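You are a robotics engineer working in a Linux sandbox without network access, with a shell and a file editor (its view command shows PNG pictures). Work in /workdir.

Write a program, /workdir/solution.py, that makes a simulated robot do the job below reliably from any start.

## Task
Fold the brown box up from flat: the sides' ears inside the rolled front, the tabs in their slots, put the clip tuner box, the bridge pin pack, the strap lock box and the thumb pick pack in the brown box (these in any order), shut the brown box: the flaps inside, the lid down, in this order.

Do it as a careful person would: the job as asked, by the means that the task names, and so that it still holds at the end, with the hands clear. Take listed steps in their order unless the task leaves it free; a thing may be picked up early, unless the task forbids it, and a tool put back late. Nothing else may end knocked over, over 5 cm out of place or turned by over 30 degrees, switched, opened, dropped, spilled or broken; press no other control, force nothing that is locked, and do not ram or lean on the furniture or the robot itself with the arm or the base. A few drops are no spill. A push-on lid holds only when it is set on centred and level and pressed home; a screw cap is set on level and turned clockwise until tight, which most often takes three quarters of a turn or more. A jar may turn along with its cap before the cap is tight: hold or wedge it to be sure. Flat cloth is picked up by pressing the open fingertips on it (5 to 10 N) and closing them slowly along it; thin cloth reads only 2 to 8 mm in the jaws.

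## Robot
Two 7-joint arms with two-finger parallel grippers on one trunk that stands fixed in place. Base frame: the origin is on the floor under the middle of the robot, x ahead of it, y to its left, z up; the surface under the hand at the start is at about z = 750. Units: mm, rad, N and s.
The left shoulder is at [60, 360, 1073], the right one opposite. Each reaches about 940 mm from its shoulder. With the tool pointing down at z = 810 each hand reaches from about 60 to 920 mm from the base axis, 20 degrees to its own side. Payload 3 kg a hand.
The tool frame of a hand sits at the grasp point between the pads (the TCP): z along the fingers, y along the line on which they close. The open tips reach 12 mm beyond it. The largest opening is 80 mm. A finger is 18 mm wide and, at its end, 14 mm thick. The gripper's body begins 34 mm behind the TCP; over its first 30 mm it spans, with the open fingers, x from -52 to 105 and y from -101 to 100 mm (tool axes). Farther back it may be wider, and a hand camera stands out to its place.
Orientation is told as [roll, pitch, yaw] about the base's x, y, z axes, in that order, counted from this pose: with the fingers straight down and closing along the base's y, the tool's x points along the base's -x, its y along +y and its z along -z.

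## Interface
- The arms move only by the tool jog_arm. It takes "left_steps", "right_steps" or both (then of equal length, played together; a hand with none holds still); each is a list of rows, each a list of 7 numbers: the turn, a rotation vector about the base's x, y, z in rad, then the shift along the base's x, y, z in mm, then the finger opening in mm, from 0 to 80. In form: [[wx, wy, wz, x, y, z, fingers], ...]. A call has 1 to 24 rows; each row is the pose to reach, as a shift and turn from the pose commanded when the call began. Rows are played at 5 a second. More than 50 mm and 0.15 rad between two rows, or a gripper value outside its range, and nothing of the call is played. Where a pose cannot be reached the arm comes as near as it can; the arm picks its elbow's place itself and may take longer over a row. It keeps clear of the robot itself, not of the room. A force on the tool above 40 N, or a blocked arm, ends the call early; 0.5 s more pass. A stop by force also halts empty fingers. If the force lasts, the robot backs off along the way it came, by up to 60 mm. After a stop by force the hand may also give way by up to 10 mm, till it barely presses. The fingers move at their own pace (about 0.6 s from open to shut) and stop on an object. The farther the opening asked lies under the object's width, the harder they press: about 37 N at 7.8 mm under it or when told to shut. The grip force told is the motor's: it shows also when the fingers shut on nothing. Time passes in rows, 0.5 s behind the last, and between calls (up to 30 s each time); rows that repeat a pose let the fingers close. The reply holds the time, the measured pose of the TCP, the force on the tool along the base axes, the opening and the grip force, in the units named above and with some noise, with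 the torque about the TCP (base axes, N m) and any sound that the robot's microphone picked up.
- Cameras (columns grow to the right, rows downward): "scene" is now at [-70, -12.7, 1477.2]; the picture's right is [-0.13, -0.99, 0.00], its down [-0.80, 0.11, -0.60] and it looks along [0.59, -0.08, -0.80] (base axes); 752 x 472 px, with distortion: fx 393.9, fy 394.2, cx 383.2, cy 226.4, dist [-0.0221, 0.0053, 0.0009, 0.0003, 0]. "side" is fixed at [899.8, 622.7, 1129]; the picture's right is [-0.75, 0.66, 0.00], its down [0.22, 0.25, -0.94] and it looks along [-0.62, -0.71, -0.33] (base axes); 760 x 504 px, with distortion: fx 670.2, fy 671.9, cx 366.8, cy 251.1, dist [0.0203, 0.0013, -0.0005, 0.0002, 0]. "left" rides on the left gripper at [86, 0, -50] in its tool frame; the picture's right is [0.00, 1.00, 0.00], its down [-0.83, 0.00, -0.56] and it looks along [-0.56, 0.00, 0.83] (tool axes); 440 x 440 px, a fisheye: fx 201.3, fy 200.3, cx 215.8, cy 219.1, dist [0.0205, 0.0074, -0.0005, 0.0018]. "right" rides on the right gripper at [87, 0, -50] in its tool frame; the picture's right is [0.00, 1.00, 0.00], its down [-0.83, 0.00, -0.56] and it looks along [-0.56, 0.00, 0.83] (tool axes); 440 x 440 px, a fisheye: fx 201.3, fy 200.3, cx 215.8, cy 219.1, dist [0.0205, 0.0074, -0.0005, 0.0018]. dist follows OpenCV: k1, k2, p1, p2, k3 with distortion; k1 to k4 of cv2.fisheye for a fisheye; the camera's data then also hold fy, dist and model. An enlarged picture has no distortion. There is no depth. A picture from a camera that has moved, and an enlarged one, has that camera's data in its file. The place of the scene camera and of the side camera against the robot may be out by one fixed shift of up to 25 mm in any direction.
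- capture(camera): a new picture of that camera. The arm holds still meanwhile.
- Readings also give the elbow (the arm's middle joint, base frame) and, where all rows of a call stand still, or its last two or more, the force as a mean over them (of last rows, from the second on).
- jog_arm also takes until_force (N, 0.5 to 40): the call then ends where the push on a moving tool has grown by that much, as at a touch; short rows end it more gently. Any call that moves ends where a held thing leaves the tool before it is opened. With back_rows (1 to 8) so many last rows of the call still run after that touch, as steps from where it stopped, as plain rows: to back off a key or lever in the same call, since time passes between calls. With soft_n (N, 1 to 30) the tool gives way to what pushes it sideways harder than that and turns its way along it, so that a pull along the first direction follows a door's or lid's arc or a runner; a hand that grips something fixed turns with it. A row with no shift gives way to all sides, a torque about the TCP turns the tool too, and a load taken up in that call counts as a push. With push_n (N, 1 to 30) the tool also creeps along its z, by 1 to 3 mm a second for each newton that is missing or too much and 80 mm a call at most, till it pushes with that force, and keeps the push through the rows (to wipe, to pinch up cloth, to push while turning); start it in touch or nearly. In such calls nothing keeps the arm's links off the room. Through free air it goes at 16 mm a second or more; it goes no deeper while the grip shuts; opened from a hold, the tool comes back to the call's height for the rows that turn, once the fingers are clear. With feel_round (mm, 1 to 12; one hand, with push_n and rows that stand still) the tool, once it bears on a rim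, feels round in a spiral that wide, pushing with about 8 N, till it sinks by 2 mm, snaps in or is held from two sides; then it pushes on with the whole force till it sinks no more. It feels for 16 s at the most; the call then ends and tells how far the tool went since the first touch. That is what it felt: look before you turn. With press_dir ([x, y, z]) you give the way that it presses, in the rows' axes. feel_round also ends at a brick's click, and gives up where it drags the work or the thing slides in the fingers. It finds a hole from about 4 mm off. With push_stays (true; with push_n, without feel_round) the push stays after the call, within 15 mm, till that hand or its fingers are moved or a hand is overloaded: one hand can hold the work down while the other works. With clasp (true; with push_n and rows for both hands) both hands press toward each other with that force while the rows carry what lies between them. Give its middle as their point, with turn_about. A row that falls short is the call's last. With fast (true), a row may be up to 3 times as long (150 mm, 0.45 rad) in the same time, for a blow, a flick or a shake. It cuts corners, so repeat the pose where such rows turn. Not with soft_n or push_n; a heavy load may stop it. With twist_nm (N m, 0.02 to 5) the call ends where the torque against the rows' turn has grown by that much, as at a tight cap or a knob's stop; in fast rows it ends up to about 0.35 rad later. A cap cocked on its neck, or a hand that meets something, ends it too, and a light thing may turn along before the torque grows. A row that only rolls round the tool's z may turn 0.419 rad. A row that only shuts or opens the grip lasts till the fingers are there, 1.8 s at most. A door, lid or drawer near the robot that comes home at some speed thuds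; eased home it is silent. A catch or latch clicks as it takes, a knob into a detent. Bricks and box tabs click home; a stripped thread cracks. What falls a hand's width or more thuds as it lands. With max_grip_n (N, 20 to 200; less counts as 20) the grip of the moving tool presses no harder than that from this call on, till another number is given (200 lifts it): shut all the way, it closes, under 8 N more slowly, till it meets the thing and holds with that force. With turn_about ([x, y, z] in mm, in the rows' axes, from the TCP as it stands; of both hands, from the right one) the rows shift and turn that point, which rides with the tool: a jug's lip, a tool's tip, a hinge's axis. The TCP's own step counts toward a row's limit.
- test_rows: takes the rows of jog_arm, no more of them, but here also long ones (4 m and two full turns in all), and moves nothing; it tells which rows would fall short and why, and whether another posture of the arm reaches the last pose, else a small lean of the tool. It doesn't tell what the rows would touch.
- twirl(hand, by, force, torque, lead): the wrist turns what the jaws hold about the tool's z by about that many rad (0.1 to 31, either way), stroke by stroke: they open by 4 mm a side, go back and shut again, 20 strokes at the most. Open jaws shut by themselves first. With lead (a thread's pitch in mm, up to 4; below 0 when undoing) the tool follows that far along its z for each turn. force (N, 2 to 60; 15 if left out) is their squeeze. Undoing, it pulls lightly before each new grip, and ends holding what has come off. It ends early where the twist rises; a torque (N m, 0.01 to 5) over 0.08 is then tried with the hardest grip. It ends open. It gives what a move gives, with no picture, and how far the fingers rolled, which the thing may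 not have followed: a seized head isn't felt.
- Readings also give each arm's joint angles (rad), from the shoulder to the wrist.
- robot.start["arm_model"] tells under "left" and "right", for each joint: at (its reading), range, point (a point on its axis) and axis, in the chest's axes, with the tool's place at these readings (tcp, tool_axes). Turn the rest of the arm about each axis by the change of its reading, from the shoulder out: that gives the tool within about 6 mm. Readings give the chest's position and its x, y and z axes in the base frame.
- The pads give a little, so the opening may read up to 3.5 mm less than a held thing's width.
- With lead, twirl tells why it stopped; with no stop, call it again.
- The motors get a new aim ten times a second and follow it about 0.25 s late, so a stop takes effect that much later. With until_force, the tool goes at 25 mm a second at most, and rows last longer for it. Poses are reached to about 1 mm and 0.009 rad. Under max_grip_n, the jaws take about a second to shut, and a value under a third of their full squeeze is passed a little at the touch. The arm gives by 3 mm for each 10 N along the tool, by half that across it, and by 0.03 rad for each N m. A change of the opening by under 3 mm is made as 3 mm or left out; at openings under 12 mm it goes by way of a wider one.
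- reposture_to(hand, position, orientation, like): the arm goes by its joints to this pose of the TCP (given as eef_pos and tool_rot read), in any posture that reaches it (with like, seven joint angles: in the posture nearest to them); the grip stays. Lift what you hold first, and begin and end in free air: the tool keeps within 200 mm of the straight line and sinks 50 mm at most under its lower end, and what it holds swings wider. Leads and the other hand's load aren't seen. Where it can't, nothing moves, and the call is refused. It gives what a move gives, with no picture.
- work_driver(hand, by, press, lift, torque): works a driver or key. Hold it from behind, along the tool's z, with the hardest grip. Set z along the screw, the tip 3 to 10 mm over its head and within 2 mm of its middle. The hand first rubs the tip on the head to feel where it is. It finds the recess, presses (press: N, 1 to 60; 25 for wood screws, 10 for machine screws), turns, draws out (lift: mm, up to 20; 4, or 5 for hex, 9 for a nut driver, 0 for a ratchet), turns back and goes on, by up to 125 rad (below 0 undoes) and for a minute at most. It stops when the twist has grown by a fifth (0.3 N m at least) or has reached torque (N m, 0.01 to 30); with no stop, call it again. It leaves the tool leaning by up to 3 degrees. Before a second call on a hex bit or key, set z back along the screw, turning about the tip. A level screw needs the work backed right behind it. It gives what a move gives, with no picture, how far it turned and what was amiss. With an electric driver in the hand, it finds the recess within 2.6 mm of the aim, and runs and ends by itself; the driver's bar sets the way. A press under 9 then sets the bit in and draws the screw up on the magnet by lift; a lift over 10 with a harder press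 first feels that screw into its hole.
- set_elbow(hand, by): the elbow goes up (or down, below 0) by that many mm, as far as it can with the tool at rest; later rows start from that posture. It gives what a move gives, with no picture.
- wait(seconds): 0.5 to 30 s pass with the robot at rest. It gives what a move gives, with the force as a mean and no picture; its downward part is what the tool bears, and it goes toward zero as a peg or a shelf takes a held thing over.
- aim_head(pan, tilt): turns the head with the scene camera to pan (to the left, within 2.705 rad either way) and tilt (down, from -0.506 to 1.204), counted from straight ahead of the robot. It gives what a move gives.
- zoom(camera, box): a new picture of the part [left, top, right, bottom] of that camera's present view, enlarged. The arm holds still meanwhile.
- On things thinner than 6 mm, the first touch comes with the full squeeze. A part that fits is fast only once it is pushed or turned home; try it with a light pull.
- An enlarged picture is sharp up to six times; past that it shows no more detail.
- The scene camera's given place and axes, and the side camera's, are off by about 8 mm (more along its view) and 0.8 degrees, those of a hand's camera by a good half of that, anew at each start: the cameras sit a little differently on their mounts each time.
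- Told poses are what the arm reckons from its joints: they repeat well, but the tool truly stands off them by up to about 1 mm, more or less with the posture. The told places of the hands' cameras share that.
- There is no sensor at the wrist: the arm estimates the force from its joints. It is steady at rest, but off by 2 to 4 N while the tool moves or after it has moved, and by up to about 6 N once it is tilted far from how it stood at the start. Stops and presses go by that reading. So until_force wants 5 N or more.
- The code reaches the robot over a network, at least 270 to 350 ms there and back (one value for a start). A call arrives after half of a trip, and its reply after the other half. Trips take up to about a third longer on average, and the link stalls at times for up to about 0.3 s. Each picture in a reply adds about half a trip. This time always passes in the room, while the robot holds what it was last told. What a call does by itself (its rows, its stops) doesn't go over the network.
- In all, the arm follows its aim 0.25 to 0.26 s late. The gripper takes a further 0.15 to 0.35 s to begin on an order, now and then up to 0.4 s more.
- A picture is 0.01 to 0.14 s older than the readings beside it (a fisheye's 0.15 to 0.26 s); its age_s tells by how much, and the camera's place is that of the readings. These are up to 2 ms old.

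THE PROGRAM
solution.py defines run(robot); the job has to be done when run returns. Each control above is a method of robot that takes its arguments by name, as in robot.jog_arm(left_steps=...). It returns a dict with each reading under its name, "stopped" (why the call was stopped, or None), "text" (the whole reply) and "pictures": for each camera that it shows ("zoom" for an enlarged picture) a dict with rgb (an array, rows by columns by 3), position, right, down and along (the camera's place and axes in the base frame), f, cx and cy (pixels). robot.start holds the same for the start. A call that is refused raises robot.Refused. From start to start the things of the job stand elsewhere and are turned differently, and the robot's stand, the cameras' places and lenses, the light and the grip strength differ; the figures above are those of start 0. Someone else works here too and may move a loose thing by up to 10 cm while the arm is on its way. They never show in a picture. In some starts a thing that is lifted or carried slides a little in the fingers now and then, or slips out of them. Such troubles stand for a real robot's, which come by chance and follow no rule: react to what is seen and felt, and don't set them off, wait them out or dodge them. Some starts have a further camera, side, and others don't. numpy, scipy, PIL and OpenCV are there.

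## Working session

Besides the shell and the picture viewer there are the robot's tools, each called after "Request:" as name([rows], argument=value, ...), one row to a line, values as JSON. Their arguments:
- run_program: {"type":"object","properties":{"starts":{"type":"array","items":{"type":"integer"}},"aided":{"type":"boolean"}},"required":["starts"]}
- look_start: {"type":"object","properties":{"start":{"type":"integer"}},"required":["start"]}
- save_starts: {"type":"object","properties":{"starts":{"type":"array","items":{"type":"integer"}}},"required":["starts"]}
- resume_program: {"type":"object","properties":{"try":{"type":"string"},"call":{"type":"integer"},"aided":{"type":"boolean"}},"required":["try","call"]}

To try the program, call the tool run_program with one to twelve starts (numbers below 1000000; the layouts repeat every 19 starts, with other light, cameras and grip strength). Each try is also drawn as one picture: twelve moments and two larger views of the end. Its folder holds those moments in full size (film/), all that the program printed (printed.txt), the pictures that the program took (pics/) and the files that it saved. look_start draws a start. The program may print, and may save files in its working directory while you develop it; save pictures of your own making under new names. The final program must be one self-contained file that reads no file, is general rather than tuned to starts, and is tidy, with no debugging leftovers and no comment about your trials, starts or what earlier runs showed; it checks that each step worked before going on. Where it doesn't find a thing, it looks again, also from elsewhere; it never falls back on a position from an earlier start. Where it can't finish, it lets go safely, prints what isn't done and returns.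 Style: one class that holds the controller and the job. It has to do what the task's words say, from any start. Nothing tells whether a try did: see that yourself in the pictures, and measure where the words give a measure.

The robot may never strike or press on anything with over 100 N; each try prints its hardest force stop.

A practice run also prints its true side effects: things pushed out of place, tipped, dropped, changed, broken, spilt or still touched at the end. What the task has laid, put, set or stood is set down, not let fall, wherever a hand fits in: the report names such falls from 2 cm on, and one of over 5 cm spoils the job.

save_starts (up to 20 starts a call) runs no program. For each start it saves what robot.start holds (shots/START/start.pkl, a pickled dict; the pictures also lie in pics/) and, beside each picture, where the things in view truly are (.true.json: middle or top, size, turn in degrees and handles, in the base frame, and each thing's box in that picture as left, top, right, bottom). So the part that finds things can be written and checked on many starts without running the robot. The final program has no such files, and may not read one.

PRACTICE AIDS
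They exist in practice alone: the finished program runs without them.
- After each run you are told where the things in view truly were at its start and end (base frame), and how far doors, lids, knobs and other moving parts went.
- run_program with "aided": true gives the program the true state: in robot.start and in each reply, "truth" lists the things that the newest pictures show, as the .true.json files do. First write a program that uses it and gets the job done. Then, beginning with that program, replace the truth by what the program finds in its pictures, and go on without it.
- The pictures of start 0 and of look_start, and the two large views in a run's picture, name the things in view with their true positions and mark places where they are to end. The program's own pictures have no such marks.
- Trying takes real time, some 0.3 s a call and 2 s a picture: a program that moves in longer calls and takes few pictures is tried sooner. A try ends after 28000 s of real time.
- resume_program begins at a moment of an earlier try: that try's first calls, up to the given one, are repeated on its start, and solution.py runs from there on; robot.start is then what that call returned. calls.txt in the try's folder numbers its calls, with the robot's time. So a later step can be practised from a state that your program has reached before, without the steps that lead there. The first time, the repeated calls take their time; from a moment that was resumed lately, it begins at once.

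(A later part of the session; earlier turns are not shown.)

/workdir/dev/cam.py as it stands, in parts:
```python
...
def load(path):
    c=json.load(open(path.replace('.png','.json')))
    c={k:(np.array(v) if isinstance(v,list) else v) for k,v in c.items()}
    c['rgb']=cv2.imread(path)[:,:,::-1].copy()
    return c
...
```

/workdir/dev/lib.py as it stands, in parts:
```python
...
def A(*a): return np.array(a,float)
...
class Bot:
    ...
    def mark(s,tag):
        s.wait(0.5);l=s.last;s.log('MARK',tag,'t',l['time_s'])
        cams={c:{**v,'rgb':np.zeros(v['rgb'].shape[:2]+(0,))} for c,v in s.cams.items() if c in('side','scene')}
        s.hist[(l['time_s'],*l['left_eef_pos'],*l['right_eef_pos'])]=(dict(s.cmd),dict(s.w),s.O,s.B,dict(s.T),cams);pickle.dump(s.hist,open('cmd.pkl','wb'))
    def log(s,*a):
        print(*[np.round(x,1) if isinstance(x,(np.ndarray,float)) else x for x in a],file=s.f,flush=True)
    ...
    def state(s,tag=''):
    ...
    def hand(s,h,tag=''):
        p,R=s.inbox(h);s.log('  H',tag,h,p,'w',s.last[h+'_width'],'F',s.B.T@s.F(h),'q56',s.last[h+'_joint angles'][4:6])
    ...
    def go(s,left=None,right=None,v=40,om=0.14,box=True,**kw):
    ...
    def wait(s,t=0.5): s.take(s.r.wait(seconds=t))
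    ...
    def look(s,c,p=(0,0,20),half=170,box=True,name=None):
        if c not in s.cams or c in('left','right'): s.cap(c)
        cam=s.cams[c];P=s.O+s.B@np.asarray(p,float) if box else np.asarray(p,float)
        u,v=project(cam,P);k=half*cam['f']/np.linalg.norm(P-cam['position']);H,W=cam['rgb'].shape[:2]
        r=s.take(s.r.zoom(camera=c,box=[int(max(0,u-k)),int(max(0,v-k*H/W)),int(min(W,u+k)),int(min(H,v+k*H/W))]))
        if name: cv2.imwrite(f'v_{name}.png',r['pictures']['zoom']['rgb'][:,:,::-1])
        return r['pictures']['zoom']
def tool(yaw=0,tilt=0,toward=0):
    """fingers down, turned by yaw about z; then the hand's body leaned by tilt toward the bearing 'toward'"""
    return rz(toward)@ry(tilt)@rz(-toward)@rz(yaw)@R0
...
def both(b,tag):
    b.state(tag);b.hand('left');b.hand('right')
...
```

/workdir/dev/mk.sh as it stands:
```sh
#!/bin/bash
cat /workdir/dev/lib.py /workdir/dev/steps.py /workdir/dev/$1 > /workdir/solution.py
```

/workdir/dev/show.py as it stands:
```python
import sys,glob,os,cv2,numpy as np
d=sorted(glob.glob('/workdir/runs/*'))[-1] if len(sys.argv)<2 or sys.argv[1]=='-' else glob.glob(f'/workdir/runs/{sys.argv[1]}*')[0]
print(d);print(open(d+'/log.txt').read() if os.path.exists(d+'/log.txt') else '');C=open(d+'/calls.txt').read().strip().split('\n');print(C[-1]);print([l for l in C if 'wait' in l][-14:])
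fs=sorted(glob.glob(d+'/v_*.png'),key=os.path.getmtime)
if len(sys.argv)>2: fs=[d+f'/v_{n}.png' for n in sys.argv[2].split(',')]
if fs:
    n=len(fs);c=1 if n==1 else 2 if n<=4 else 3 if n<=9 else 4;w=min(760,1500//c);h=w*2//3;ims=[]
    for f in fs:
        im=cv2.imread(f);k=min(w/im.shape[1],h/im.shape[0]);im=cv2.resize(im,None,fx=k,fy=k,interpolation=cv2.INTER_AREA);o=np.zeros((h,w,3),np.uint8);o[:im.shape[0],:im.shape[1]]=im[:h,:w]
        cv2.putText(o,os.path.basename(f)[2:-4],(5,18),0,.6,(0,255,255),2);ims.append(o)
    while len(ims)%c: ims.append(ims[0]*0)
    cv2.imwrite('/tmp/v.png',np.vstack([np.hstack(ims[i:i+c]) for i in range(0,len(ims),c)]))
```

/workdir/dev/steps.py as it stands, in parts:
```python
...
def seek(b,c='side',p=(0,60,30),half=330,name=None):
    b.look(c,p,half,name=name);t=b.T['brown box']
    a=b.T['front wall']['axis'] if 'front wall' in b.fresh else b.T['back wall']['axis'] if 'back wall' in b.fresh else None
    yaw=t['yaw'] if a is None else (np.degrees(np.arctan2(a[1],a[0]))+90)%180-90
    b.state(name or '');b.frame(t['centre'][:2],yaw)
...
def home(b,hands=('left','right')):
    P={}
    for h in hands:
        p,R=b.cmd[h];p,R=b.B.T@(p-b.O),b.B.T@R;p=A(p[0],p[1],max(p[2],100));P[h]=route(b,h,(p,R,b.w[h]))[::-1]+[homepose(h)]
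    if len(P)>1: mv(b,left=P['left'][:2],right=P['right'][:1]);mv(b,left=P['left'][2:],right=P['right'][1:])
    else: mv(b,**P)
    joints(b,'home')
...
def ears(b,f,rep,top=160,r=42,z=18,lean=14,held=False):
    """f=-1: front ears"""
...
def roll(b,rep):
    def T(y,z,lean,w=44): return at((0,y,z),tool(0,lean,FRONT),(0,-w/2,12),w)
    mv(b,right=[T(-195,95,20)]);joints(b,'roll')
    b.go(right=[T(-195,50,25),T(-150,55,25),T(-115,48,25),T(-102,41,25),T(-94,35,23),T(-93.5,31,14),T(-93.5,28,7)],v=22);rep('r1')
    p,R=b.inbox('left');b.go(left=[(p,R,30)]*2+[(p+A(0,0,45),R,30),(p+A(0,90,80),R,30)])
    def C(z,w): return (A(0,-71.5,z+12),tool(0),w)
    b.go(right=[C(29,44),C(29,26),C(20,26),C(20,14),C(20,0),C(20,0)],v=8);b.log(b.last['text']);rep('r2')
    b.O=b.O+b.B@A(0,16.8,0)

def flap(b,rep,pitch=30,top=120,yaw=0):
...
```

```bash
cd /workdir/dev; ls /workdir/runs | tail -8; cat /workdir/runs/052_start0/log.txt; cat /workdir/runs/053_start0/log.txt | cut -c1-300; cat /workdir/runs/054_start0/log.txt | cut -c1-400
```

```text
047_start0
048_start0
049_start0
050_start0
051_start0
052_start0
053_start0
054_start0
resumed uns/051_start0/cmd.pkl 251.9
  J roll 253.7 0.4 0.8 0.4 1.9 -0.0 0.2 -0.8 | -1.6 -0.6 1.6 2.6 1.2 1.1 -1.0 |
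  S r1 inwa=32 wato=86 frwa=90 lfrea=94 rsi=90 rfrea=90 rbaea=-26 lsi=89 bawa=2 box[ 1. -0.  1.] y3.0 t0
  H  left [69.3 44.9 37. ] w 2.6 F [ 3.3 -1.2  0.2] q56 [-0.035, 0.246]
  H  right [ -0.  -72.9  44.1] w 44.5 F [-0.4 -1.9  3.2] q56 [1.429, 0.794]
  S r2 inwa=101 frwa=90 wato=80 lfrea=90 rfrea=90 rbaea=-26 lsi=89 rsi=89 bawa=2 rliwi=88 box[ 1. 17.  1.] y3.0 t0
  H  left [ 68.8 134.2 117.1] w 29.4 F [ 3.2 -0.8  0.2] q56 [-0.194, 0.305]
  H  right [  0.1 -71.9  28.7] w 9.0 F [-3.7 -1.9 20.4] q56 [1.41, 0.744]
MARK roll t 267.0
  S free wato=80 inwa=99 frwa=90 lfrea=90 rfrea=90 rbaea=-26 lsi=89 bawa=2 rsi=89 rliwi=88 box[ 1. 16.  1.] y3.0 t0
  H  left [ 69.  134.3 117. ] w 29.4 F [ 3.  -1.  -0.3] q56 [-0.194, 0.307]
  H  right [ -0.7 -72.   98.8] w 30.1 F [ 1.4 -0.8 -0.6] q56 [1.18, 0.808]
resumed uns/051_start0/cmd.pkl 251.9
  J roll 253.7 0.4 0.8 0.4 1.9 -0.0 0.2 -0.8 | -1.6 -0.6 1.6 2.6 1.2 1.1 -1.0 |
  S r1 inwa=32 wato=86 frwa=90 lfrea=94 rsi=90 rfrea=90 rbaea=-26 lsi=89 bawa=2 box[ 1. -0.  1.] y3.0 t0
  H  left [69.3 44.9 37. ] w 2.6 F [ 3.3 -1.2  0.2] q56 [-0.035, 0.246]
  H  right [ -0.  -72.9  44.1] w 44.5 F [-0.4 -1.9  3.2] q56 [1.429, 0.794]
  ! stopped in row 3 (right hand): the held thing left the tool 
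time_s: 262.8
left_eef_pos: [505.3, -37.2, 866.8]
left_tool_rot: [0.004, -0.356, -1.517]
left_ft_force: [2.8, -1.3, -0.1]
left_wrist_torque: [0.05, 0.04, -0.18]
left_width: 29.4
left_grasp_force: 0.0
left_joint angles: [-0.065, 0.529, 0.733, 2.217, -0.194, 0.305, -0.778]
left_elbow: [275.0, 319.1, 1315.1]
right_eef_pos: [446.6, -246.5, 790.1]
right_tool_rot: [0.0, -0.005, 0.052]
right_ft_force: [-0.1, -0.2, 1.2]
right_wrist_torque: [0.14, -0.03, 0.1]
right_width: 25.3
right_grasp_force: 2.2
right_joint angles: [-1.449, -0.815, 1.974, 2.566, 1.377, 0.749, -0.679]
right_elbow: [104.9, -101.1, 1266.1]
right joints allow a turn about the tool's z of: [2.618, -3.491]
chest position: [0.0, -0.0, 1073.0]
chest axes: [[1.0, 0.0, 0.0], [0.0, 1.0, 0.0], [0.0, 0.0, 1.0]]
head pan, tilt: [-0.134, 0.932]
stopped in row 3 (right hand): the held thing left the tool; the commanded pose is now the measured one
  S r2 wato=97 inwa=48 frwa=90 lfrea=90 rfrea=90 rbaea=-26 lsi=90 rsi=90 bawa=2 rliwi=88 box[1. 9. 1.] y3.0 t0
  H  left [ 69.1 134.5 116.8] w 29.4 F [ 2.7 -1.4 -0.1] q56 [-0.194, 0.305]
  H  right [  0.  -71.6  40.1] w 25.3 F [-0.1 -0.2  1.2] q56 [1.377, 0.749]
  S e11 wato=97 inwa=48 frwa=90 rbaea=151 lfrea=90 rfrea=90 bawa=2 rsi=90 lsi=90 lbaea=-28 box[ 1. -8.  1.] y3.0 t0
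  H  left [36.6 59.6 37.1] w 0.0 F [-0.8 -2.9 -1.2] q56 [-0.257, 0.127]
  H  right [  0.1 -88.5  40.3] w 25.3 F [-0.1 -1.7  1.4] q56 [1.377, 0.749]
  S e1-1 wato=97 inwa=48 frwa=90 lbaea=152 lfrea=90 rfrea=90 bawa=2 lsi=90 rbaea=82 rsi=90 box[ 0. -8.  1.] y3.0 t0
  H  left [-35.9  59.5  37.8] w 0.0 F [ 1.1 -1.   0.2] q56 [-0.26, 0.002]
  H  right [  0.  -88.6  40.4] w 25.3 F [-0.8 -1.6  1.7] q56 [1.375, 0.749]
MARK be t 282.5
  J flap0 285.6 -1.7 1.0 1.8 2.9 0.1 0.4 0.1 | -1.4 -0.8 2.0 2.6 1.4 0.7 -0.7 |
  S grip inwa=97 frwa=89 wato=74 lfrea=90 rfrea=90 lifl=0 lsi=90 rsi=90 li=-2 lliwi=88 box[ 0. -9. 46.] y3.0 t22
  H  left [  0.6 282.9 236.2] w 0.0 F [ 2.3  0.8 -1.3] q56 [0.113, 0.194]
  H  right [-1.000e-01 -1.052e+02  4.850e+01] w 12.2 F [ 0.9 -0.6  2.1] q56 [1.545, 1.063]
  S twist lifl=0 li=-1 lliwi=88 rliwi=88 wato=55 inwa=59 frwa=52 rfrea=84 lfrea=85 bawa=2 box[-0. -1.  1.] y3.0 t0
  H  left [2.000e-01 2.973e+02 4.600e+01] w 0.0 F [-0.1 -0.7  0.1] q56 [-0.632, 1.035]
  H  right [  -0.3 -168.5  131.8] w 30.1 F [ 0.4  0.5 -0.3] q56 [1.082, 0.853]
  J twist 302.5 0.6 0.4 0.1 2.3 -0.6 1.0 1.2 | -1.3 -0.7 1.5 2.7 1.1 0.9 -0.7 |
  J home 311.3 -1.6 0.5 1.8 2.6 -0.7 0.8 -0.7 | -1.2 -0.4 1.3 2.6 0.6 0.8 -2.0 |
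  S free wato=55 inwa=59 rfrea=84 frwa=52 lifl=0 lfrea=85 rliwi=88 li=-1 rsi=85 lliwi=88 box[-0. -1.  1.] y3.0 t0
MARK flap t 313.2
resumed uns/051_start0/cmd.pkl 251.9
  J roll 253.7 0.4 0.8 0.4 1.9 -0.0 0.2 -0.8 | -1.6 -0.6 1.6 2.6 1.2 1.1 -1.0 |
  S r1 inwa=32 wato=86 frwa=90 lfrea=93 rsi=90 rfrea=90 rbaea=-26 lsi=89 bawa=2 box[-0. -1.  1.] y3.0 t0
  H  left [69.1 44.7 37. ] w 2.6 F [ 2.2 -1.   1. ] q56 [-0.035, 0.244]
  H  right [  0.  -73.3  44. ] w 44.5 F [0.4 0.6 3.6] q56 [1.429, 0.792]
time_s: 263.8
left_eef_pos: [505.0, -37.2, 866.9]
left_tool_rot: [0.005, -0.358, -1.515]
left_ft_force: [3.5, -0.5, -0.3]
left_mean force: [3.56, -0.62, -0.34]
left_wrist_torque: [0.06, 0.17, -0.18]
left_width: 29.4
left_grasp_force: 0.0
left_joint angles: [-0.068, 0.531, 0.737, 2.218, -0.201, 0.3, -0.771]
left_elbow: [276.2, 319.0, 1315.2]
right_eef_pos: [446.4, -247.4, 785.5]
right_tool_rot: [0.025, 0.0, 0.061]
right_ft_force: [-1.6, -1.7, 10.8]
right_mean force: [-1.64, -1.49, 10.88]
right_wrist_torque: [0.51, 0.02, 0.12]
right_width: 16.0
right_grasp_force: 34.8
right_joint angles: [-1.482, -0.805, 1.993, 2.56, 1.396, 0.752, -0.717]
right_elbow: [112.8, -103.0, 1268.1]
right joints allow a turn about the tool's z of: [2.793, -3.491]
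chest position: [-0.2, -0.0, 1073.0]
chest axes: [[1.0, 0.0, 0.0002], [0.0, 1.0, 0.0], [-0.0002, 0.0, 1.0]]
head pan, tilt: [-0.134, 0.932]
  S r2 inwa=86 frwa=90 wato=79 lfrea=90 rfrea=90 rbaea=-26 lsi=89 rsi=89 bawa=2 rliwi=88 box[-0. 12.  1.] y4.0 t0
  H  left [ 68.8 134.5 116.9] w 29.4 F [ 3.5 -0.8 -0.3] q56 [-0.201, 0.3]
  H  right [ -0.2 -72.5  35.5] w 16.0 F [-1.7 -1.4 10.9] q56 [1.396, 0.752]
  S e11 inwa=106 frwa=90 wato=74 rbaea=157 lfrea=90 rfrea=90 rsi=88 bawa=2 lsi=88 lbaea=-28 box[-0. -1.  1.] y3.0 t0
  H  left [36.7 59.4 37.7] w 0.0 F [ 1.8 -0.6 -0.3] q56 [-0.265, 0.138]
  H  right [ -0.1 -89.   35.5] w 9.0 F [ 1.1 -1.1  9.9] q56 [1.384, 0.744]
  S e1-1 inwa=106 frwa=90 wato=74 lbaea=155 lfrea=90 rfrea=90 lsi=88 bawa=2 rbaea=86 rsi=88 box[-0.  0.  2.] y3.0 t0
  H  left [-36.4  59.5  37.4] w 0.0 F [ 3.1 -1.5 -0.7] q56 [-0.271, 0.01]
  H  right [  0.  -88.8  35.5] w 9.0 F [-1.5 -0.9 10.3] q56 [1.386, 0.744]
MARK be t 283.4
  J flap0 286.6 -1.7 1.0 1.8 2.9 0.1 0.4 0.1 | -1.5 -0.8 2.0 2.6 1.4 0.7 -0.7 |
  S grip inwa=107 lifl=-0 frwa=90 wato=74 lfrea=90 rfrea=90 lsi=88 rsi=88 li=-2 rliwi=88 box[ -1. -12.  63.] y4.0 t30
  H  left [  0.6 282.7 236.2] w 2.6 F [ 1.6 -2.1 -0.6] q56 [0.133, 0.201]
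  H  right [  -0.  -105.5   48.9] w 9.0 F [ 0.3 -0.8  2.4] q56 [1.532, 1.061]
  S twist lifl=121 li=2 rliwi=88 lliwi=88 wato=70 frwa=90 inwa=108 rfrea=90 lfrea=90 bawa=4 box[-3. -1.  2.] y3.0 t0
  H  left [  0.9 296.   47.1] w 2.6 F [-0.  -0.3 -0.2] q56 [-0.63, 1.03]
  H  right [  -0.5 -169.2  132.4] w 30.1 F [-0.5  1.5 -0.9] q56 [1.061, 0.857]
  J twist 302.6 0.5 0.4 0.2 2.3 -0.6 1.0 1.2 | -1.3 -0.7 1.5 2.7 1.1 0.9 -0.7 |
  J home 311.4 -1.6 0.5 1.8 2.6 -0.7 0.9 -0.7 | -1.2 -0.4 1.3 2.6 0.6 0.8 -2.0 |
  S free wato=50 inwa=62 lifl=64 rfrea=84 frwa=52 lfrea=85 rliwi=88 li=-1 rsi=84 lliwi=88 box[-4. -2.  1.] y3.0 t0
MARK flap t 313.3
```

```bash
cd /workdir; ls runs/052_start0; cat runs/052_start0/printed.txt | cut -c1-400 | tail -40; python3 - <<'E'
import json,glob
names={}
for f in glob.glob('/workdir/shots/0/pics/*.true.json'):
    d=json.load(open(f))
    for t in (d if isinstance(d,list) else d.get('things',d)):
        names[t['name']]=t
for n,t in names.items(): print(json.dumps(t)[:420])
E
```

```text
calls.txt
cmd.pkl
film
film.png
log.txt
pics
printed.txt
solution.py
v_free.png
v_r1.png
v_r2.png
v_top.png
{"name": "brown box", "centre": [470.0, -182.0, 751.0], "size": [138.0, 183.0, 3.0], "yaw": 3.0, "tilt": 0, "foot_top_z": [750.0, 753.0], "box": [-6, 16, 119, 135]}
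{"name": "clip tuner box", "centre": [413.0, -466.0, 759.0], "size": [62.0, 45.0, 18.0], "yaw": -106.0, "tilt": 0, "foot_top_z": [750.0, 768.0]}
{"name": "brown box inside", "top": [470.0, -181.0, 753.0], "size": [111.0, 146.0], "yaw": 3.0}
{"name": "bridge pin pack", "centre": [383.0, 216.0, 758.0], "size": [55.0, 36.0, 16.0], "yaw": -86.0, "tilt": 0, "foot_top_z": [750.0, 766.0], "box": [241, -17, 287, 13]}
{"name": "strap lock box", "centre": [568.0, -462.0, 759.0], "size": [56.0, 42.0, 18.0], "yaw": 48.0, "tilt": 0, "foot_top_z": [750.0, 768.0], "box": [-18, 128, 3, 162]}
{"name": "thumb pick pack", "centre": [511.0, 246.0, 758.0], "size": [50.0, 40.0, 17.0], "yaw": -52.0, "tilt": 0, "foot_top_z": [750.0, 767.0], "box": [257, 46, 303, 88]}
{"name": "brown box inner wall", "centre": [480.0, -355.0, 751.0], "handles": [[481.0, -372.0, 751.0]], "moves": "turns", "axis": [-1.0, -0.06, 0.0], "pivot": [479.0, -330.0, 751.0], "now": 0.0, "shut_open": [90.0, 0.0], "box": [-14, 63, 36, 139]}
{"name": "brown box wall top", "centre": [478.0, -327.0, 751.0], "moves": "turns", "axis": [-1.0, -0.06, 0.0], "pivot": [478.0, -324.0, 751.0], "now": -0.0, "shut_open": [90.0, 0.0], "box": [-14, 59, 39, 139]}
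{"name": "brown box right front ear", "centre": [571.0, -294.0, 751.0], "handles": [[568.0, -317.0, 751.0]], "moves": "turns", "axis": [-1.0, -0.06, 0.0], "pivot": [570.0, -265.0, 751.0], "now": -0.0, "shut_open": [90.0, 0.0], "box": [12, 118, 40, 148]}
{"name": "brown box front wall", "centre": [477.0, -299.0, 751.0], "moves": "turns", "axis": [-1.0, -0.06, 0.0], "pivot": [475.0, -274.0, 751.0], "now": -0.0, "shut_open": [90.0, 0.0], "box": [-14, 43, 57, 140]}
{"name": "cross screwdriver", "centre": [645.0, 120.0, 765.0], "size": [204.0, 34.0, 31.0], "yaw": -97.0, "tilt": 0, "foot_top_z": [750.0, 781.0], "handles": [[652.0, 176.0, 765.0]], "box": [147, 135, 264, 160]}
{"name": "brown box left front ear", "centre": [383.0, -305.0, 751.0], "handles": [[394.0, -327.0, 751.0]], "moves": "turns", "axis": [-1.0, -0.06, 0.0], "pivot": [381.0, -276.0, 751.0], "now": -0.0, "shut_open": [90.0, 0.0], "box": [9, 46, 25, 67]}
{"name": "largest hex key", "centre": [727.0, 130.0, 765.0], "handles": [[736.0, 86.0, 765.0]], "moves": "turns", "axis": [-0.98, -0.21, 0.0], "pivot": [718.0, 168.0, 765.0], "now": -0.0, "shut_open": [0.0, 180.0], "box": [184, 179, 234, 192]}
{"name": "microfibre cloth", "centre": [737.0, -402.0, 753.0], "corners": [[864.0, -509.0, 753.0], [843.0, -271.0, 753.0], [602.0, -290.0, 753.0], [623.0, -528.0, 754.0]], "top_z": 755.0, "own_corners": [[602.0, -290.0, 753.0], [623.0, -528.0, 754.0], [864.0, -509.0, 753.0], [843.0, -271.0, 753.0]], "lies_open": 1.0, "box": [-17, 135, 74, 238]}
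{"name": "second hex key", "centre": [733.0, 136.0, 765.0], "handles": [[742.0, 93.0, 765.0]], "moves": "turns", "axis": [-0.98, -0.21, 0.0], "pivot": [725.0, 170.0, 765.0], "now": -0.0, "shut_open": [0.0, 180.0], "box": [188, 182, 236, 194]}
{"name": "third hex key", "centre": [737.0, 141.0, 765.0], "handles": [[746.0, 101.0, 765.0]], "moves": "turns", "axis": [-0.98, -0.21, 0.0], "pivot": [731.0, 171.0, 765.0], "now": -0.0, "shut_open": [0.0, 180.0], "box": [192, 186, 236, 196]}
```

```bash
cd /workdir; grep -il "click\|sound\|thud" -r runs/*/log.txt runs/*/printed.txt runs/*/calls.txt | head; tail -12 runs/052_start0/calls.txt; ls runs/052_start0/*.json 2>/dev/null
```

```text
131 250.3 s zoom
132 251.9 s wait
133 253.7 s jog_arm
134 256.9 s jog_arm
135 257.3 s zoom
136 260.2 s jog_arm
137 265.1 s jog_arm
138 265.4 s zoom
139 267.0 s wait
140 268.6 s jog_arm
141 268.9 s zoom
142 269.4 s zoom
```

```bash
cd /workdir/dev; cat > e12.py <<'E'
def main(b):
    def rep(t): b.look('side',(0,-60,40),130,name=t);both(b,t);b.log({k:v for k,v in b.last.items() if not k.startswith(('left','right','chest','head','text','truth','pictures'))})
    b.O=b.O+b.B@A(0,16.8,0)
    def C(z,w,y=-88.3): return (A(0,y,z+12),tool(0),w)
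    b.go(right=[C(18,14)]*3);rep('open14')
    b.go(right=[C(14,14)]*3,v=3);rep('deep')
    b.go(right=[C(18,20),C(60,20),C(60,0,-85),C(60,0,-85),C(56,0,-85)],v=20);rep('above')
    for z in(52,50,48,46,44):
        b.go(right=[C(z,0,-85)]*2,v=3);rep(f'z{z}')
    b.go(right=[C(70,0,-85)]);b.wait(10);rep('free')
E
./mk.sh e12.py
```

```text
(no output)
```

Request:
resume_program(try="052_start0", call=139, aided=true)

```text
start 0: the program ran to its end; ended at 296 s after 19 calls; force stops 0; side effects: none; picture: runs/055_start0/film.png
truly, at the start (base frame, mm): brown box middle [470.0, -182.0, 751.0], turned 3.0 degrees; clip tuner box middle [413.0, -466.0, 759.0], turned -106.0 degrees; brown box inside top [470.0, -181.0, 753.0], turned 3.0 degrees; bridge pin pack middle [383.0, 216.0, 758.0], turned -86.0 degrees; strap lock box middle [568.0, -462.0, 759.0], turned 48.0 degrees; thumb pick pack middle [511.0, 246.0, 758.0], turned -52.0 degrees; brown box inner wall middle [480.0, -355.0, 751.0], turned to 0.0 degrees (shut 90.0, open 0.0); brown box wall top middle [478.0, -327.0, 751.0], turned to -0.0 degrees (shut 90.0, open 0.0); brown box right front ear middle [571.0, -294.0, 751.0], turned to -0.0 degrees (shut 90.0, open 0.0); brown box front wall middle [477.0, -299.0, 751.0], turned to -0.0 degrees (shut 90.0, open 0.0); cross screwdriver middle [645.0, 120.0, 765.0], turned -97.0 degrees; brown box left front ear middle [383.0, -305.0, 751.0], turned to -0.0 degrees (shut 90.0, open 0.0); largest hex key middle [727.0, 130.0, 765.0], turned to -0.0 degrees (shut 0.0, open 180.0); microfibre cloth middle [737.0, -402.0, 753.0], its own corners [[602.0, -290.0, 753.0], [623.0, -528.0, 754.0], [864.0, -509.0, 753.0],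 [843.0, -271.0, 753.0]], 100% lying open; second hex key middle [733.0, 136.0, 765.0], turned to -0.0 degrees (shut 0.0, open 180.0); third hex key middle [737.0, 141.0, 765.0], turned to -0.0 degrees (shut 0.0, open 180.0)
truly, at the end (base frame, mm): brown box middle [443.0, -160.0, 751.0], turned 3.0 degrees; clip tuner box middle [413.0, -466.0, 759.0], turned -106.0 degrees; brown box inside top [443.0, -158.0, 753.0], turned 3.0 degrees; bridge pin pack middle [384.0, 224.0, 758.0], turned -87.0 degrees; strap lock box middle [568.0, -462.0, 759.0], turned 48.0 degrees; thumb pick pack middle [511.0, 246.0, 758.0], turned -52.0 degrees; brown box wall top middle [447.0, -248.0, 801.0], turned to 91.0 degrees (shut 90.0, open 0.0); brown box inner wall middle [447.0, -244.0, 777.0], turned to 88.1 degrees (shut 90.0, open 0.0); brown box front wall middle [447.0, -251.0, 777.0], turned to 89.4 degrees (shut 90.0, open 0.0); brown box left front ear middle [407.0, -250.0, 777.0], turned to 89.6 degrees (shut 90.0, open 0.0); brown box right front ear middle [487.0, -246.0, 777.0], turned to 89.6 degrees (shut 90.0, open 0.0); brown box right back ear middle [518.0, -42.0, 776.0], turned to -25.6 degrees (shut 90.0, open 0.0); brown box left side middle [373.0, -163.0, 777.0], turned to 89.3 degrees (shut 90.0, open 0.0); brown box right side middle [512.0, -156.0, 777.0], turned to 89.3 degrees (shut 90.0, open 0.0); brown box back wall middle [437.0, -43.0, 752.0], turned to 1.8 degrees (shut 90.0, open 0.0); brown box right lid wing middle [496.0, 75.0, 772.0], turned to 88.4 degrees (shut 90.0, open 0.0)
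truly, parts that move: brown box inner wall turns from 90 (shut) to 0 (open) degrees: 0 at the start, 0 to 100.9 on the way, 88.1 at the end; brown box wall top turns from 90 (shut) to 0 (open) degrees: -0 at the start, -0 to 91 on the way, 91 at the end; brown box right front ear turns from 90 (shut) to 0 (open) degrees: -0 at the start, -0 to 90 on the way, 89.6 at the end; brown box front wall turns from 90 (shut) to 0 (open) degrees: -0 at the start, -0 to 90.5 on the way, 89.4 at the end; brown box left front ear turns from 90 (shut) to 0 (open) degrees: -0 at the start, -0 to 93.7 on the way, 89.6 at the end; largest hex key turns from 0 (shut) to 180 (open) degrees: -0 at the start, -0 to -0 on the way, -0 at the end; second hex key turns from 0 (shut) to 180 (open) degrees: -0 at the start, -0 to -0 on the way, -0 at the end; third hex key turns from 0 (shut) to 180 (open) degrees: -0 at the start, -0 to -0 on the way, -0 at the end
```

```bash
cd /workdir/dev; python3 show.py | grep -v "H  left"
```

```text
/workdir/runs/055_start0
resumed uns/052_start0/cmd.pkl 267.0
  S open14 inwa=99 frwa=90 wato=80 lfrea=90 rfrea=90 rbaea=-26 lsi=89 rsi=89 bawa=2 rliwi=88 box[ 1. -2.  1.] y3.0 t0
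  H  right [ -0.8 -87.8  30.1] w 14.1 F [ 0.  -0.8  0.6] q56 [1.405, 0.742]
{'stopped': None, 'time_s': 268.4}
  S deep inwa=99 frwa=90 wato=80 lfrea=90 rfrea=90 rbaea=-26 lsi=89 rsi=89 bawa=2 rliwi=88 box[ 1. -2.  1.] y3.0 t0
  H  right [ -0.4 -87.9  26.4] w 14.1 F [-0.4 -0.3  2.1] q56 [1.417, 0.74]
{'stopped': None, 'time_s': 270.6}
  S above wato=80 inwa=99 frwa=90 lfrea=90 rfrea=90 rbaea=-26 lsi=89 rsi=89 bawa=2 rliwi=88 box[ 1. -2.  1.] y3.0 t0
  H  right [ -0.3 -85.   68.1] w 0.0 F [-0.2 -0.6  1.7] q56 [1.279, 0.771]
{'stopped': None, 'time_s': 273.4}
  !  ['heard: click, click']
  S z52 wato=80 inwa=98 frwa=90 lfrea=90 rfrea=90 rbaea=-26 lsi=89 rsi=89 bawa=2 rliwi=88 box[ 1. -2.  1.] y3.0 t0
  H  right [ -0.6 -84.7  66.2] w 0.0 F [-1.6 -0.   7.2] q56 [1.285, 0.77]
{'stopped': None, 'time_s': 275.4, 'heard': 'click, click'}
  S z50 wato=81 inwa=98 frwa=90 lfrea=90 rfrea=90 rbaea=-26 lsi=89 rsi=89 bawa=2 rliwi=88 box[ 1. -2.  1.] y3.0 t0
  H  right [ -0.6 -84.7  66. ] w 0.0 F [-3.1  0.2 13.9] q56 [1.283, 0.77]
{'stopped': None, 'time_s': 277.2}
  S z48 wato=83 inwa=96 frwa=90 lfrea=90 rfrea=90 rbaea=-26 lsi=89 rsi=89 bawa=2 rliwi=88 box[ 1. -2.  1.] y3.0 t0
  H  right [ -0.5 -84.7  65.7] w 0.0 F [-3.5  0.1 16.6] q56 [1.283, 0.77]
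{'stopped': None, 'time_s': 279.0}
  S z46 wato=90 inwa=89 frwa=90 lfrea=90 rfrea=90 rbaea=-26 lsi=89 rsi=89 bawa=2 rliwi=88 box[ 1. -2.  1.] y3.0 t0
  H  right [ -0.6 -84.5  65. ] w 0.0 F [-4.7  0.6 22.1] q56 [1.288, 0.766]
{'stopped': None, 'time_s': 280.8}
  S z44 wato=91 inwa=88 frwa=90 lfrea=90 rfrea=90 rbaea=-26 lsi=89 rsi=89 bawa=2 rliwi=88 box[ 1. -2.  2.] y3.0 t0
  H  right [ -0.5 -84.6  64.9] w 0.0 F [-5.2  2.3 26.4] q56 [1.288, 0.764]
{'stopped': None, 'time_s': 282.5}
  S free wato=91 inwa=88 frwa=89 lfrea=90 rfrea=90 rbaea=-26 lsi=89 rsi=89 bawa=2 rliwi=88 box[ 1. -2.  1.] y3.0 t0
  H  right [ -0.7 -85.3  82.5] w 0.0 F [-0.5  1.1 -0.3] q56 [1.23, 0.785]
{'stopped': None, 'time_s': 294.9}

158 295.2 s zoom
['7 11.4 s wait', '19 30.8 s wait', '31 54.5 s wait', '43 74.5 s wait', '54 95.5 s wait', '65 117.1 s wait', '82 153.0 s wait', '99 187.6 s wait', '112 215.8 s wait', '122 234.8 s wait', '132 251.9 s wait', '139 267.0 s wait', '157 294.9 s wait']
```

```bash
cd /workdir/dev; python3 - <<'E'
s=open('steps.py').read()
old=s[s.index("    b.go(right=[C(29,44),C(29,26),C(20,26)"):s.index("    b.O=b.O+b.B@A(0,16.8,0)")]
new='''    b.go(right=[C(29,44),C(29,26),C(18,26),C(18,20),C(12,20)],v=8);b.hand('right','pre')
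    for k in range(5):
        b.go(right=[C(12,0)]*3);rep('close%d'%k)
        if b.last['right_width']<10.5: break
        b.go(right=[C(12,b.last['right_width']+6)]*2)
    b.go(right=[C(12,13)]*2+[C(8,13),C(3,13),C(0,13),C(0,13)],v=3);rep('palm')
    b.go(right=[C(20,13),C(20,0),C(20,0)],v=10);rep('r2')
'''
open('steps.py','w').write(s.replace(old,new))
E
cat > e12.py <<'E'
def main(b):
    def rep(t): b.look('side',(0,-60,40),130,name=t);b.state(t);b.hand('right')
    roll(b,rep)
E
./mk.sh e12.py
```

```text
(no output)
```

Request:
resume_program(try="051_start0", call=132, aided=true)

```text
start 0: the program ran to its end; ended at 278 s after 15 calls; force stops 0; side effects: order box front is still touched; order box inner is still touched; picture: runs/056_start0/film.png
truly, at the start (base frame, mm): brown box middle [470.0, -182.0, 751.0], turned 3.0 degrees; clip tuner box middle [413.0, -466.0, 759.0], turned -106.0 degrees; brown box inside top [470.0, -181.0, 753.0], turned 3.0 degrees; bridge pin pack middle [383.0, 216.0, 758.0], turned -86.0 degrees; strap lock box middle [568.0, -462.0, 759.0], turned 48.0 degrees; thumb pick pack middle [511.0, 246.0, 758.0], turned -52.0 degrees; brown box inner wall middle [480.0, -355.0, 751.0], turned to 0.0 degrees (shut 90.0, open 0.0); brown box wall top middle [478.0, -327.0, 751.0], turned to -0.0 degrees (shut 90.0, open 0.0); brown box right front ear middle [571.0, -294.0, 751.0], turned to -0.0 degrees (shut 90.0, open 0.0); brown box front wall middle [477.0, -299.0, 751.0], turned to -0.0 degrees (shut 90.0, open 0.0); cross screwdriver middle [645.0, 120.0, 765.0], turned -97.0 degrees; brown box left front ear middle [383.0, -305.0, 751.0], turned to -0.0 degrees (shut 90.0, open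 0.0); largest hex key middle [727.0, 130.0, 765.0], turned to -0.0 degrees (shut 0.0, open 180.0); microfibre cloth middle [737.0, -402.0, 753.0], its own corners [[602.0, -290.0, 753.0], [623.0, -528.0, 754.0], [864.0, -509.0, 753.0], [843.0, -271.0, 753.0]], 100% lying open; second hex key middle [733.0, 136.0, 765.0], turned to -0.0 degrees (shut 0.0, open 180.0); third hex key middle [737.0, 141.0, 765.0], turned to -0.0 degrees (shut 0.0, open 180.0)
truly, at the end (base frame, mm): brown box middle [442.0, -158.0, 752.0], turned 3.0 degrees; clip tuner box middle [413.0, -466.0, 759.0], turned -106.0 degrees; brown box inside top [442.0, -156.0, 753.0], turned 3.0 degrees; bridge pin pack middle [382.0, 226.0, 758.0], turned -87.0 degrees; strap lock box middle [568.0, -462.0, 759.0], turned 48.0 degrees; thumb pick pack middle [511.0, 246.0, 758.0], turned -52.0 degrees; brown box inner wall middle [447.0, -243.0, 777.0], turned to 90.8 degrees (shut 90.0, open 0.0); brown box front wall middle [447.0, -249.0, 777.0], turned to 89.5 degrees (shut 90.0, open 0.0); brown box wall top middle [447.0, -246.0, 802.0], turned to 89.8 degrees (shut 90.0, open 0.0); brown box left front ear middle [407.0, -248.0, 777.0], turned to 89.6 degrees (shut 90.0, open 0.0); brown box right front ear middle [487.0, -244.0, 777.0], turned to 89.6 degrees (shut 90.0, open 0.0); brown box right back ear middle [518.0, -40.0, 776.0], turned to -25.6 degrees (shut 90.0, open 0.0); brown box left side middle [373.0, -161.0, 777.0], turned to 89.2 degrees (shut 90.0, open 0.0); brown box right side middle [512.0, -154.0, 777.0], turned to 89.2 degrees (shut 90.0, open 0.0); brown box back wall middle [436.0, -41.0, 752.0], turned to 1.8 degrees (shut 90.0, open 0.0); brown box right lid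 wing middle [495.0, 77.0, 772.0], turned to 88.4 degrees (shut 90.0, open 0.0)
truly, parts that move: brown box inner wall turns from 90 (shut) to 0 (open) degrees: 0 at the start, 0 to 101.8 on the way, 90.8 at the end; brown box wall top turns from 90 (shut) to 0 (open) degrees: -0 at the start, -0 to 97.6 on the way, 89.8 at the end; brown box right front ear turns from 90 (shut) to 0 (open) degrees: -0 at the start, -0 to 90.3 on the way, 89.6 at the end; brown box front wall turns from 90 (shut) to 0 (open) degrees: -0 at the start, -0 to 90.5 on the way, 89.5 at the end; brown box left front ear turns from 90 (shut) to 0 (open) degrees: -0 at the start, -0 to 93.7 on the way, 89.6 at the end; largest hex key turns from 0 (shut) to 180 (open) degrees: -0 at the start, -0 to -0 on the way, -0 at the end; second hex key turns from 0 (shut) to 180 (open) degrees: -0 at the start, -0 to -0 on the way, -0 at the end; third hex key turns from 0 (shut) to 180 (open) degrees: -0 at the start, -0 to -0 on the way, -0 at the end
```

```bash
cd /workdir/dev; python3 show.py
```

```text
/workdir/runs/056_start0
resumed uns/051_start0/cmd.pkl 251.9
  J roll 253.7 0.4 0.8 0.4 1.9 -0.0 0.2 -0.8 | -1.6 -0.6 1.6 2.6 1.2 1.1 -1.0 |
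  S r1 inwa=32 wato=87 frwa=90 lfrea=94 rsi=90 rfrea=90 rbaea=-26 lsi=89 bawa=2 box[ 1. -0.  1.] y3.0 t0
  H  right [  0.3 -72.6  43.9] w 44.5 F [ 0.1 -0.7  3.7] q56 [1.433, 0.789]
  ! stopped in row 3 (right hand): the held thing left the tool 
  H pre right [  0.2 -71.9  30.6] w 22.4 F [-3.9 -1.1 21.9] q56 [1.403, 0.747]
  S close0 inwa=80 frwa=90 wato=83 lfrea=90 rfrea=90 rbaea=-26 lsi=89 rsi=89 bawa=2 rliwi=88 box[ 1. 11.  1.] y3.0 t0
  H  right [  0.2 -72.2  30.6] w 18.9 F [-1.6 -1.6 21.1] q56 [1.414, 0.749]
  S close1 inwa=102 frwa=90 wato=79 lfrea=90 rfrea=90 rbaea=-26 lsi=89 rsi=89 bawa=1 rliwi=88 box[-0. 17.  2.] y3.0 t1
  H  right [  0.3 -71.7  31. ] w 9.0 F [ 1.3 -0.9  0.8] q56 [1.41, 0.75]
  !  ['heard: click, click']
  S palm inwa=90 frwa=90 wato=89 lfrea=90 rfrea=90 rbaea=-26 lsi=89 rsi=89 bawa=2 rliwi=88 box[-0. 16.  2.] y3.0 t0
  H  right [  0.3 -71.4  18.8] w 13.1 F [-4.9  1.7 23.4] q56 [1.45, 0.735]
  S r2 inwa=91 frwa=90 wato=90 lfrea=90 rfrea=90 rbaea=-26 lsi=89 rsi=89 bawa=2 rliwi=88 box[-0. 17.  2.] y3.0 t0
  H  right [ -0.3 -71.2  31.5] w 9.3 F [ 0.3 -1.  -1.2] q56 [1.398, 0.749]

147 278.1 s zoom
['7 11.4 s wait', '19 30.8 s wait', '31 54.5 s wait', '43 74.5 s wait', '54 95.5 s wait', '65 117.1 s wait', '82 153.0 s wait', '99 187.6 s wait', '112 215.8 s wait', '122 234.8 s wait', '132 251.9 s wait']
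```

```bash
cd /workdir/dev; python3 - <<'E'
s=open('steps.py').read()
s=s.replace("b.go(right=[C(29,44),C(29,26),C(18,26),C(18,20),C(12,20)],v=8)","b.go(right=[C(29,44),C(29,27),C(29,27),C(12,27)],v=8)")
open('steps.py','w').write(s)
E
cat > e10.py <<'E'
def main(b):
    def rep(t): b.look('side',(0,100,70),330,name=t);b.state(t);b.hand('right')
    roll(b,rep);b.mark('roll');ears(b,1,rep,z=23,lean=22,held=True);b.mark('be')
    flap(b,rep);home(b);seek(b,name='free');b.mark('flap')
E
./mk.sh e10.py
```

```text
(no output)
```

Request:
resume_program(try="051_start0", call=132, aided=true)

```text
start 0: the program ran to its end; ended at 322 s after 36 calls; force stops 0; side effects: none; picture: runs/057_start0/film.png
truly, at the start (base frame, mm): brown box middle [470.0, -182.0, 751.0], turned 3.0 degrees; clip tuner box middle [413.0, -466.0, 759.0], turned -106.0 degrees; brown box inside top [470.0, -181.0, 753.0], turned 3.0 degrees; bridge pin pack middle [383.0, 216.0, 758.0], turned -86.0 degrees; strap lock box middle [568.0, -462.0, 759.0], turned 48.0 degrees; thumb pick pack middle [511.0, 246.0, 758.0], turned -52.0 degrees; brown box inner wall middle [480.0, -355.0, 751.0], turned to 0.0 degrees (shut 90.0, open 0.0); brown box wall top middle [478.0, -327.0, 751.0], turned to -0.0 degrees (shut 90.0, open 0.0); brown box right front ear middle [571.0, -294.0, 751.0], turned to -0.0 degrees (shut 90.0, open 0.0); brown box front wall middle [477.0, -299.0, 751.0], turned to -0.0 degrees (shut 90.0, open 0.0); cross screwdriver middle [645.0, 120.0, 765.0], turned -97.0 degrees; brown box left front ear middle [383.0, -305.0, 751.0], turned to -0.0 degrees (shut 90.0, open 0.0); largest hex key middle [727.0, 130.0, 765.0], turned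 to -0.0 degrees (shut 0.0, open 180.0); microfibre cloth middle [737.0, -402.0, 753.0], its own corners [[602.0, -290.0, 753.0], [623.0, -528.0, 754.0], [864.0, -509.0, 753.0], [843.0, -271.0, 753.0]], 100% lying open; second hex key middle [733.0, 136.0, 765.0], turned to -0.0 degrees (shut 0.0, open 180.0); third hex key middle [737.0, 141.0, 765.0], turned to -0.0 degrees (shut 0.0, open 180.0)
truly, at the end (base frame, mm): brown box middle [442.0, -159.0, 751.0], turned 3.0 degrees; clip tuner box middle [413.0, -466.0, 759.0], turned -106.0 degrees; brown box inside top [441.0, -157.0, 753.0], turned 3.0 degrees; bridge pin pack middle [383.0, 224.0, 758.0], turned -87.0 degrees; strap lock box middle [568.0, -462.0, 759.0], turned 48.0 degrees; thumb pick pack middle [511.0, 246.0, 758.0], turned -52.0 degrees; brown box wall top middle [446.0, -247.0, 802.0], turned to 78.1 degrees (shut 90.0, open 0.0); brown box lid flap middle [427.0, 163.0, 780.0], turned to 64.7 degrees (shut 90.0, open 0.0); brown box right front ear middle [486.0, -245.0, 777.0], turned to 89.6 degrees (shut 90.0, open 0.0); brown box front wall middle [446.0, -250.0, 777.0], turned to 89.6 degrees (shut 90.0, open 0.0); brown box inner wall middle [445.0, -243.0, 778.0], turned to 100.9 degrees (shut 90.0, open 0.0); brown box left front ear middle [405.0, -249.0, 777.0], turned to 89.6 degrees (shut 90.0, open 0.0); brown box right lid wing middle [496.0, 75.0, 777.0], turned to 88.4 degrees (shut 90.0, open 0.0); brown box lid middle [431.0, 69.0, 757.0], turned to -0.8 degrees (shut 90.0, open 0.0); brown box left lid wing middle [366.0, 69.0, 777.0], turned to 87.7 degrees (shut 90.0, open 0.0); brown box right side middle [511.0, -156.0, 777.0], turned to 88.6 degrees (shut 90.0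, open 0.0)
truly, parts that move: brown box inner wall turns from 90 (shut) to 0 (open) degrees: 0 at the start, 0 to 109.6 on the way, 100.9 at the end; brown box wall top turns from 90 (shut) to 0 (open) degrees: -0 at the start, -0 to 97.5 on the way, 78.1 at the end; brown box right front ear turns from 90 (shut) to 0 (open) degrees: -0 at the start, -0 to 90 on the way, 89.6 at the end; brown box front wall turns from 90 (shut) to 0 (open) degrees: -0 at the start, -0 to 90.5 on the way, 89.6 at the end; brown box left front ear turns from 90 (shut) to 0 (open) degrees: -0 at the start, -0 to 93.7 on the way, 89.6 at the end; largest hex key turns from 0 (shut) to 180 (open) degrees: -0 at the start, -0 to -0 on the way, -0 at the end; second hex key turns from 0 (shut) to 180 (open) degrees: -0 at the start, -0 to -0 on the way, -0 at the end; third hex key turns from 0 (shut) to 180 (open) degrees: -0 at the start, -0 to -0 on the way, -0 at the end
```

```bash
cd /workdir/dev; python3 show.py - palm,e1-1,twist,free
```

```text
/workdir/runs/057_start0
resumed uns/051_start0/cmd.pkl 251.9
  J roll 253.7 0.4 0.8 0.4 1.9 -0.0 0.2 -0.8 | -1.6 -0.6 1.6 2.6 1.2 1.1 -1.0 |
  S r1 inwa=32 wato=86 frwa=90 lfrea=94 rsi=90 rfrea=90 rbaea=-26 lsi=89 bawa=2 box[ 1. -0.  1.] y3.0 t0
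  H  right [ -0.  -72.9  44.1] w 44.5 F [-0.4 -1.9  3.2] q56 [1.429, 0.794]
  ! stopped in row 3 (right hand): the held thing left the tool 
  H pre right [ -0.1 -71.8  25.1] w 25.9 F [ 0.6 -1.6  5. ] q56 [1.426, 0.74]
  S close0 frwa=90 inwa=110 wato=70 lfrea=90 rfrea=90 rbaea=-26 lsi=88 rsi=88 bawa=2 rliwi=88 box[ 1. 17.  2.] y3.0 t0
  H  right [  0.2 -71.9  25.3] w 9.0 F [-0.3 -1.2  5.3] q56 [1.419, 0.742]
  S palm frwa=89 inwa=102 wato=72 lfrea=90 rfrea=90 rbaea=-26 lsi=88 rsi=88 bawa=2 rliwi=88 box[ 1. 14.  1.] y3.0 t0
  H  right [  0.5 -71.8  20.5] w 14.7 F [-1.8  0.4 27.7] q56 [1.443, 0.733]
  S r2 frwa=90 inwa=103 wato=78 lfrea=90 rfrea=90 rbaea=-26 lsi=89 rsi=89 bawa=2 rliwi=88 box[-0. 17. 11.] y3.0 t0
  H  right [ -0.4 -71.5  31.5] w 9.0 F [-0.1  0.3 -0.8] q56 [1.398, 0.747]
MARK roll t 274.1
  S e11 frwa=90 inwa=103 rbaea=161 wato=77 lfrea=90 rfrea=90 rsi=89 bawa=0 lsi=89 lbaea=-28 box[-0. -1. 11.] y3.0 t1
  H  right [ -0.3 -88.6  31.2] w 9.0 F [ 0.3  0.  -0.7] q56 [1.398, 0.749]
  S e1-1 frwa=90 inwa=103 lbaea=161 wato=77 lfrea=90 rfrea=90 lsi=89 bawa=0 rbaea=88 rsi=89 box[-0. -1. 11.] y3.0 t1
  H  right [ -0.5 -88.6  31.2] w 9.0 F [-0.8 -0.1 -0.2] q56 [1.4, 0.745]
MARK be t 293.2
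  J flap0 296.3 -1.7 1.0 1.8 2.9 0.1 0.4 0.1 | -1.5 -0.8 2.0 2.6 1.4 0.7 -0.7 |
  S grip frwa=90 lifl=3 inwa=103 wato=78 lfrea=90 rfrea=90 lsi=89 rsi=89 li=-3 lliwi=88 box[ -0. -18.  75.] y3.0 t30
  H  right [  -0.  -104.9   48.5] w 9.0 F [0.2 0.4 1.1] q56 [1.538, 1.065]
  S twist lifl=121 li=2 lliwi=88 rliwi=88 wato=78 frwa=90 inwa=101 lfrea=90 rfrea=90 bawa=4 box[ 6. -0.  2.] y4.0 t0
  H  right [-1.000e-01 -1.683e+02  1.319e+02] w 30.1 F [-0.3  0.5  0.5] q56 [1.066, 0.852]
  J twist 311.5 0.5 0.4 0.2 2.3 -0.6 1.0 1.3 | -1.3 -0.7 1.5 2.7 1.1 0.9 -0.7 |
  J home 320.1 -1.6 0.6 1.8 2.6 -0.7 0.9 -0.7 | -1.2 -0.4 1.3 2.6 0.6 0.8 -2.0 |
  S free wato=78 lifl=65 rfrea=90 frwa=90 inwa=101 lfrea=90 rliwi=88 li=-1 lliwi=88 rsi=89 box[-0. -1.  1.] y3.0 t0
MARK flap t 322.0

168 322.0 s wait
['7 11.4 s wait', '19 30.8 s wait', '31 54.5 s wait', '43 74.5 s wait', '54 95.5 s wait', '65 117.1 s wait', '82 153.0 s wait', '99 187.6 s wait', '112 215.8 s wait', '122 234.8 s wait', '132 251.9 s wait', '145 274.1 s wait', '154 293.2 s wait', '168 322.0 s wait']
```

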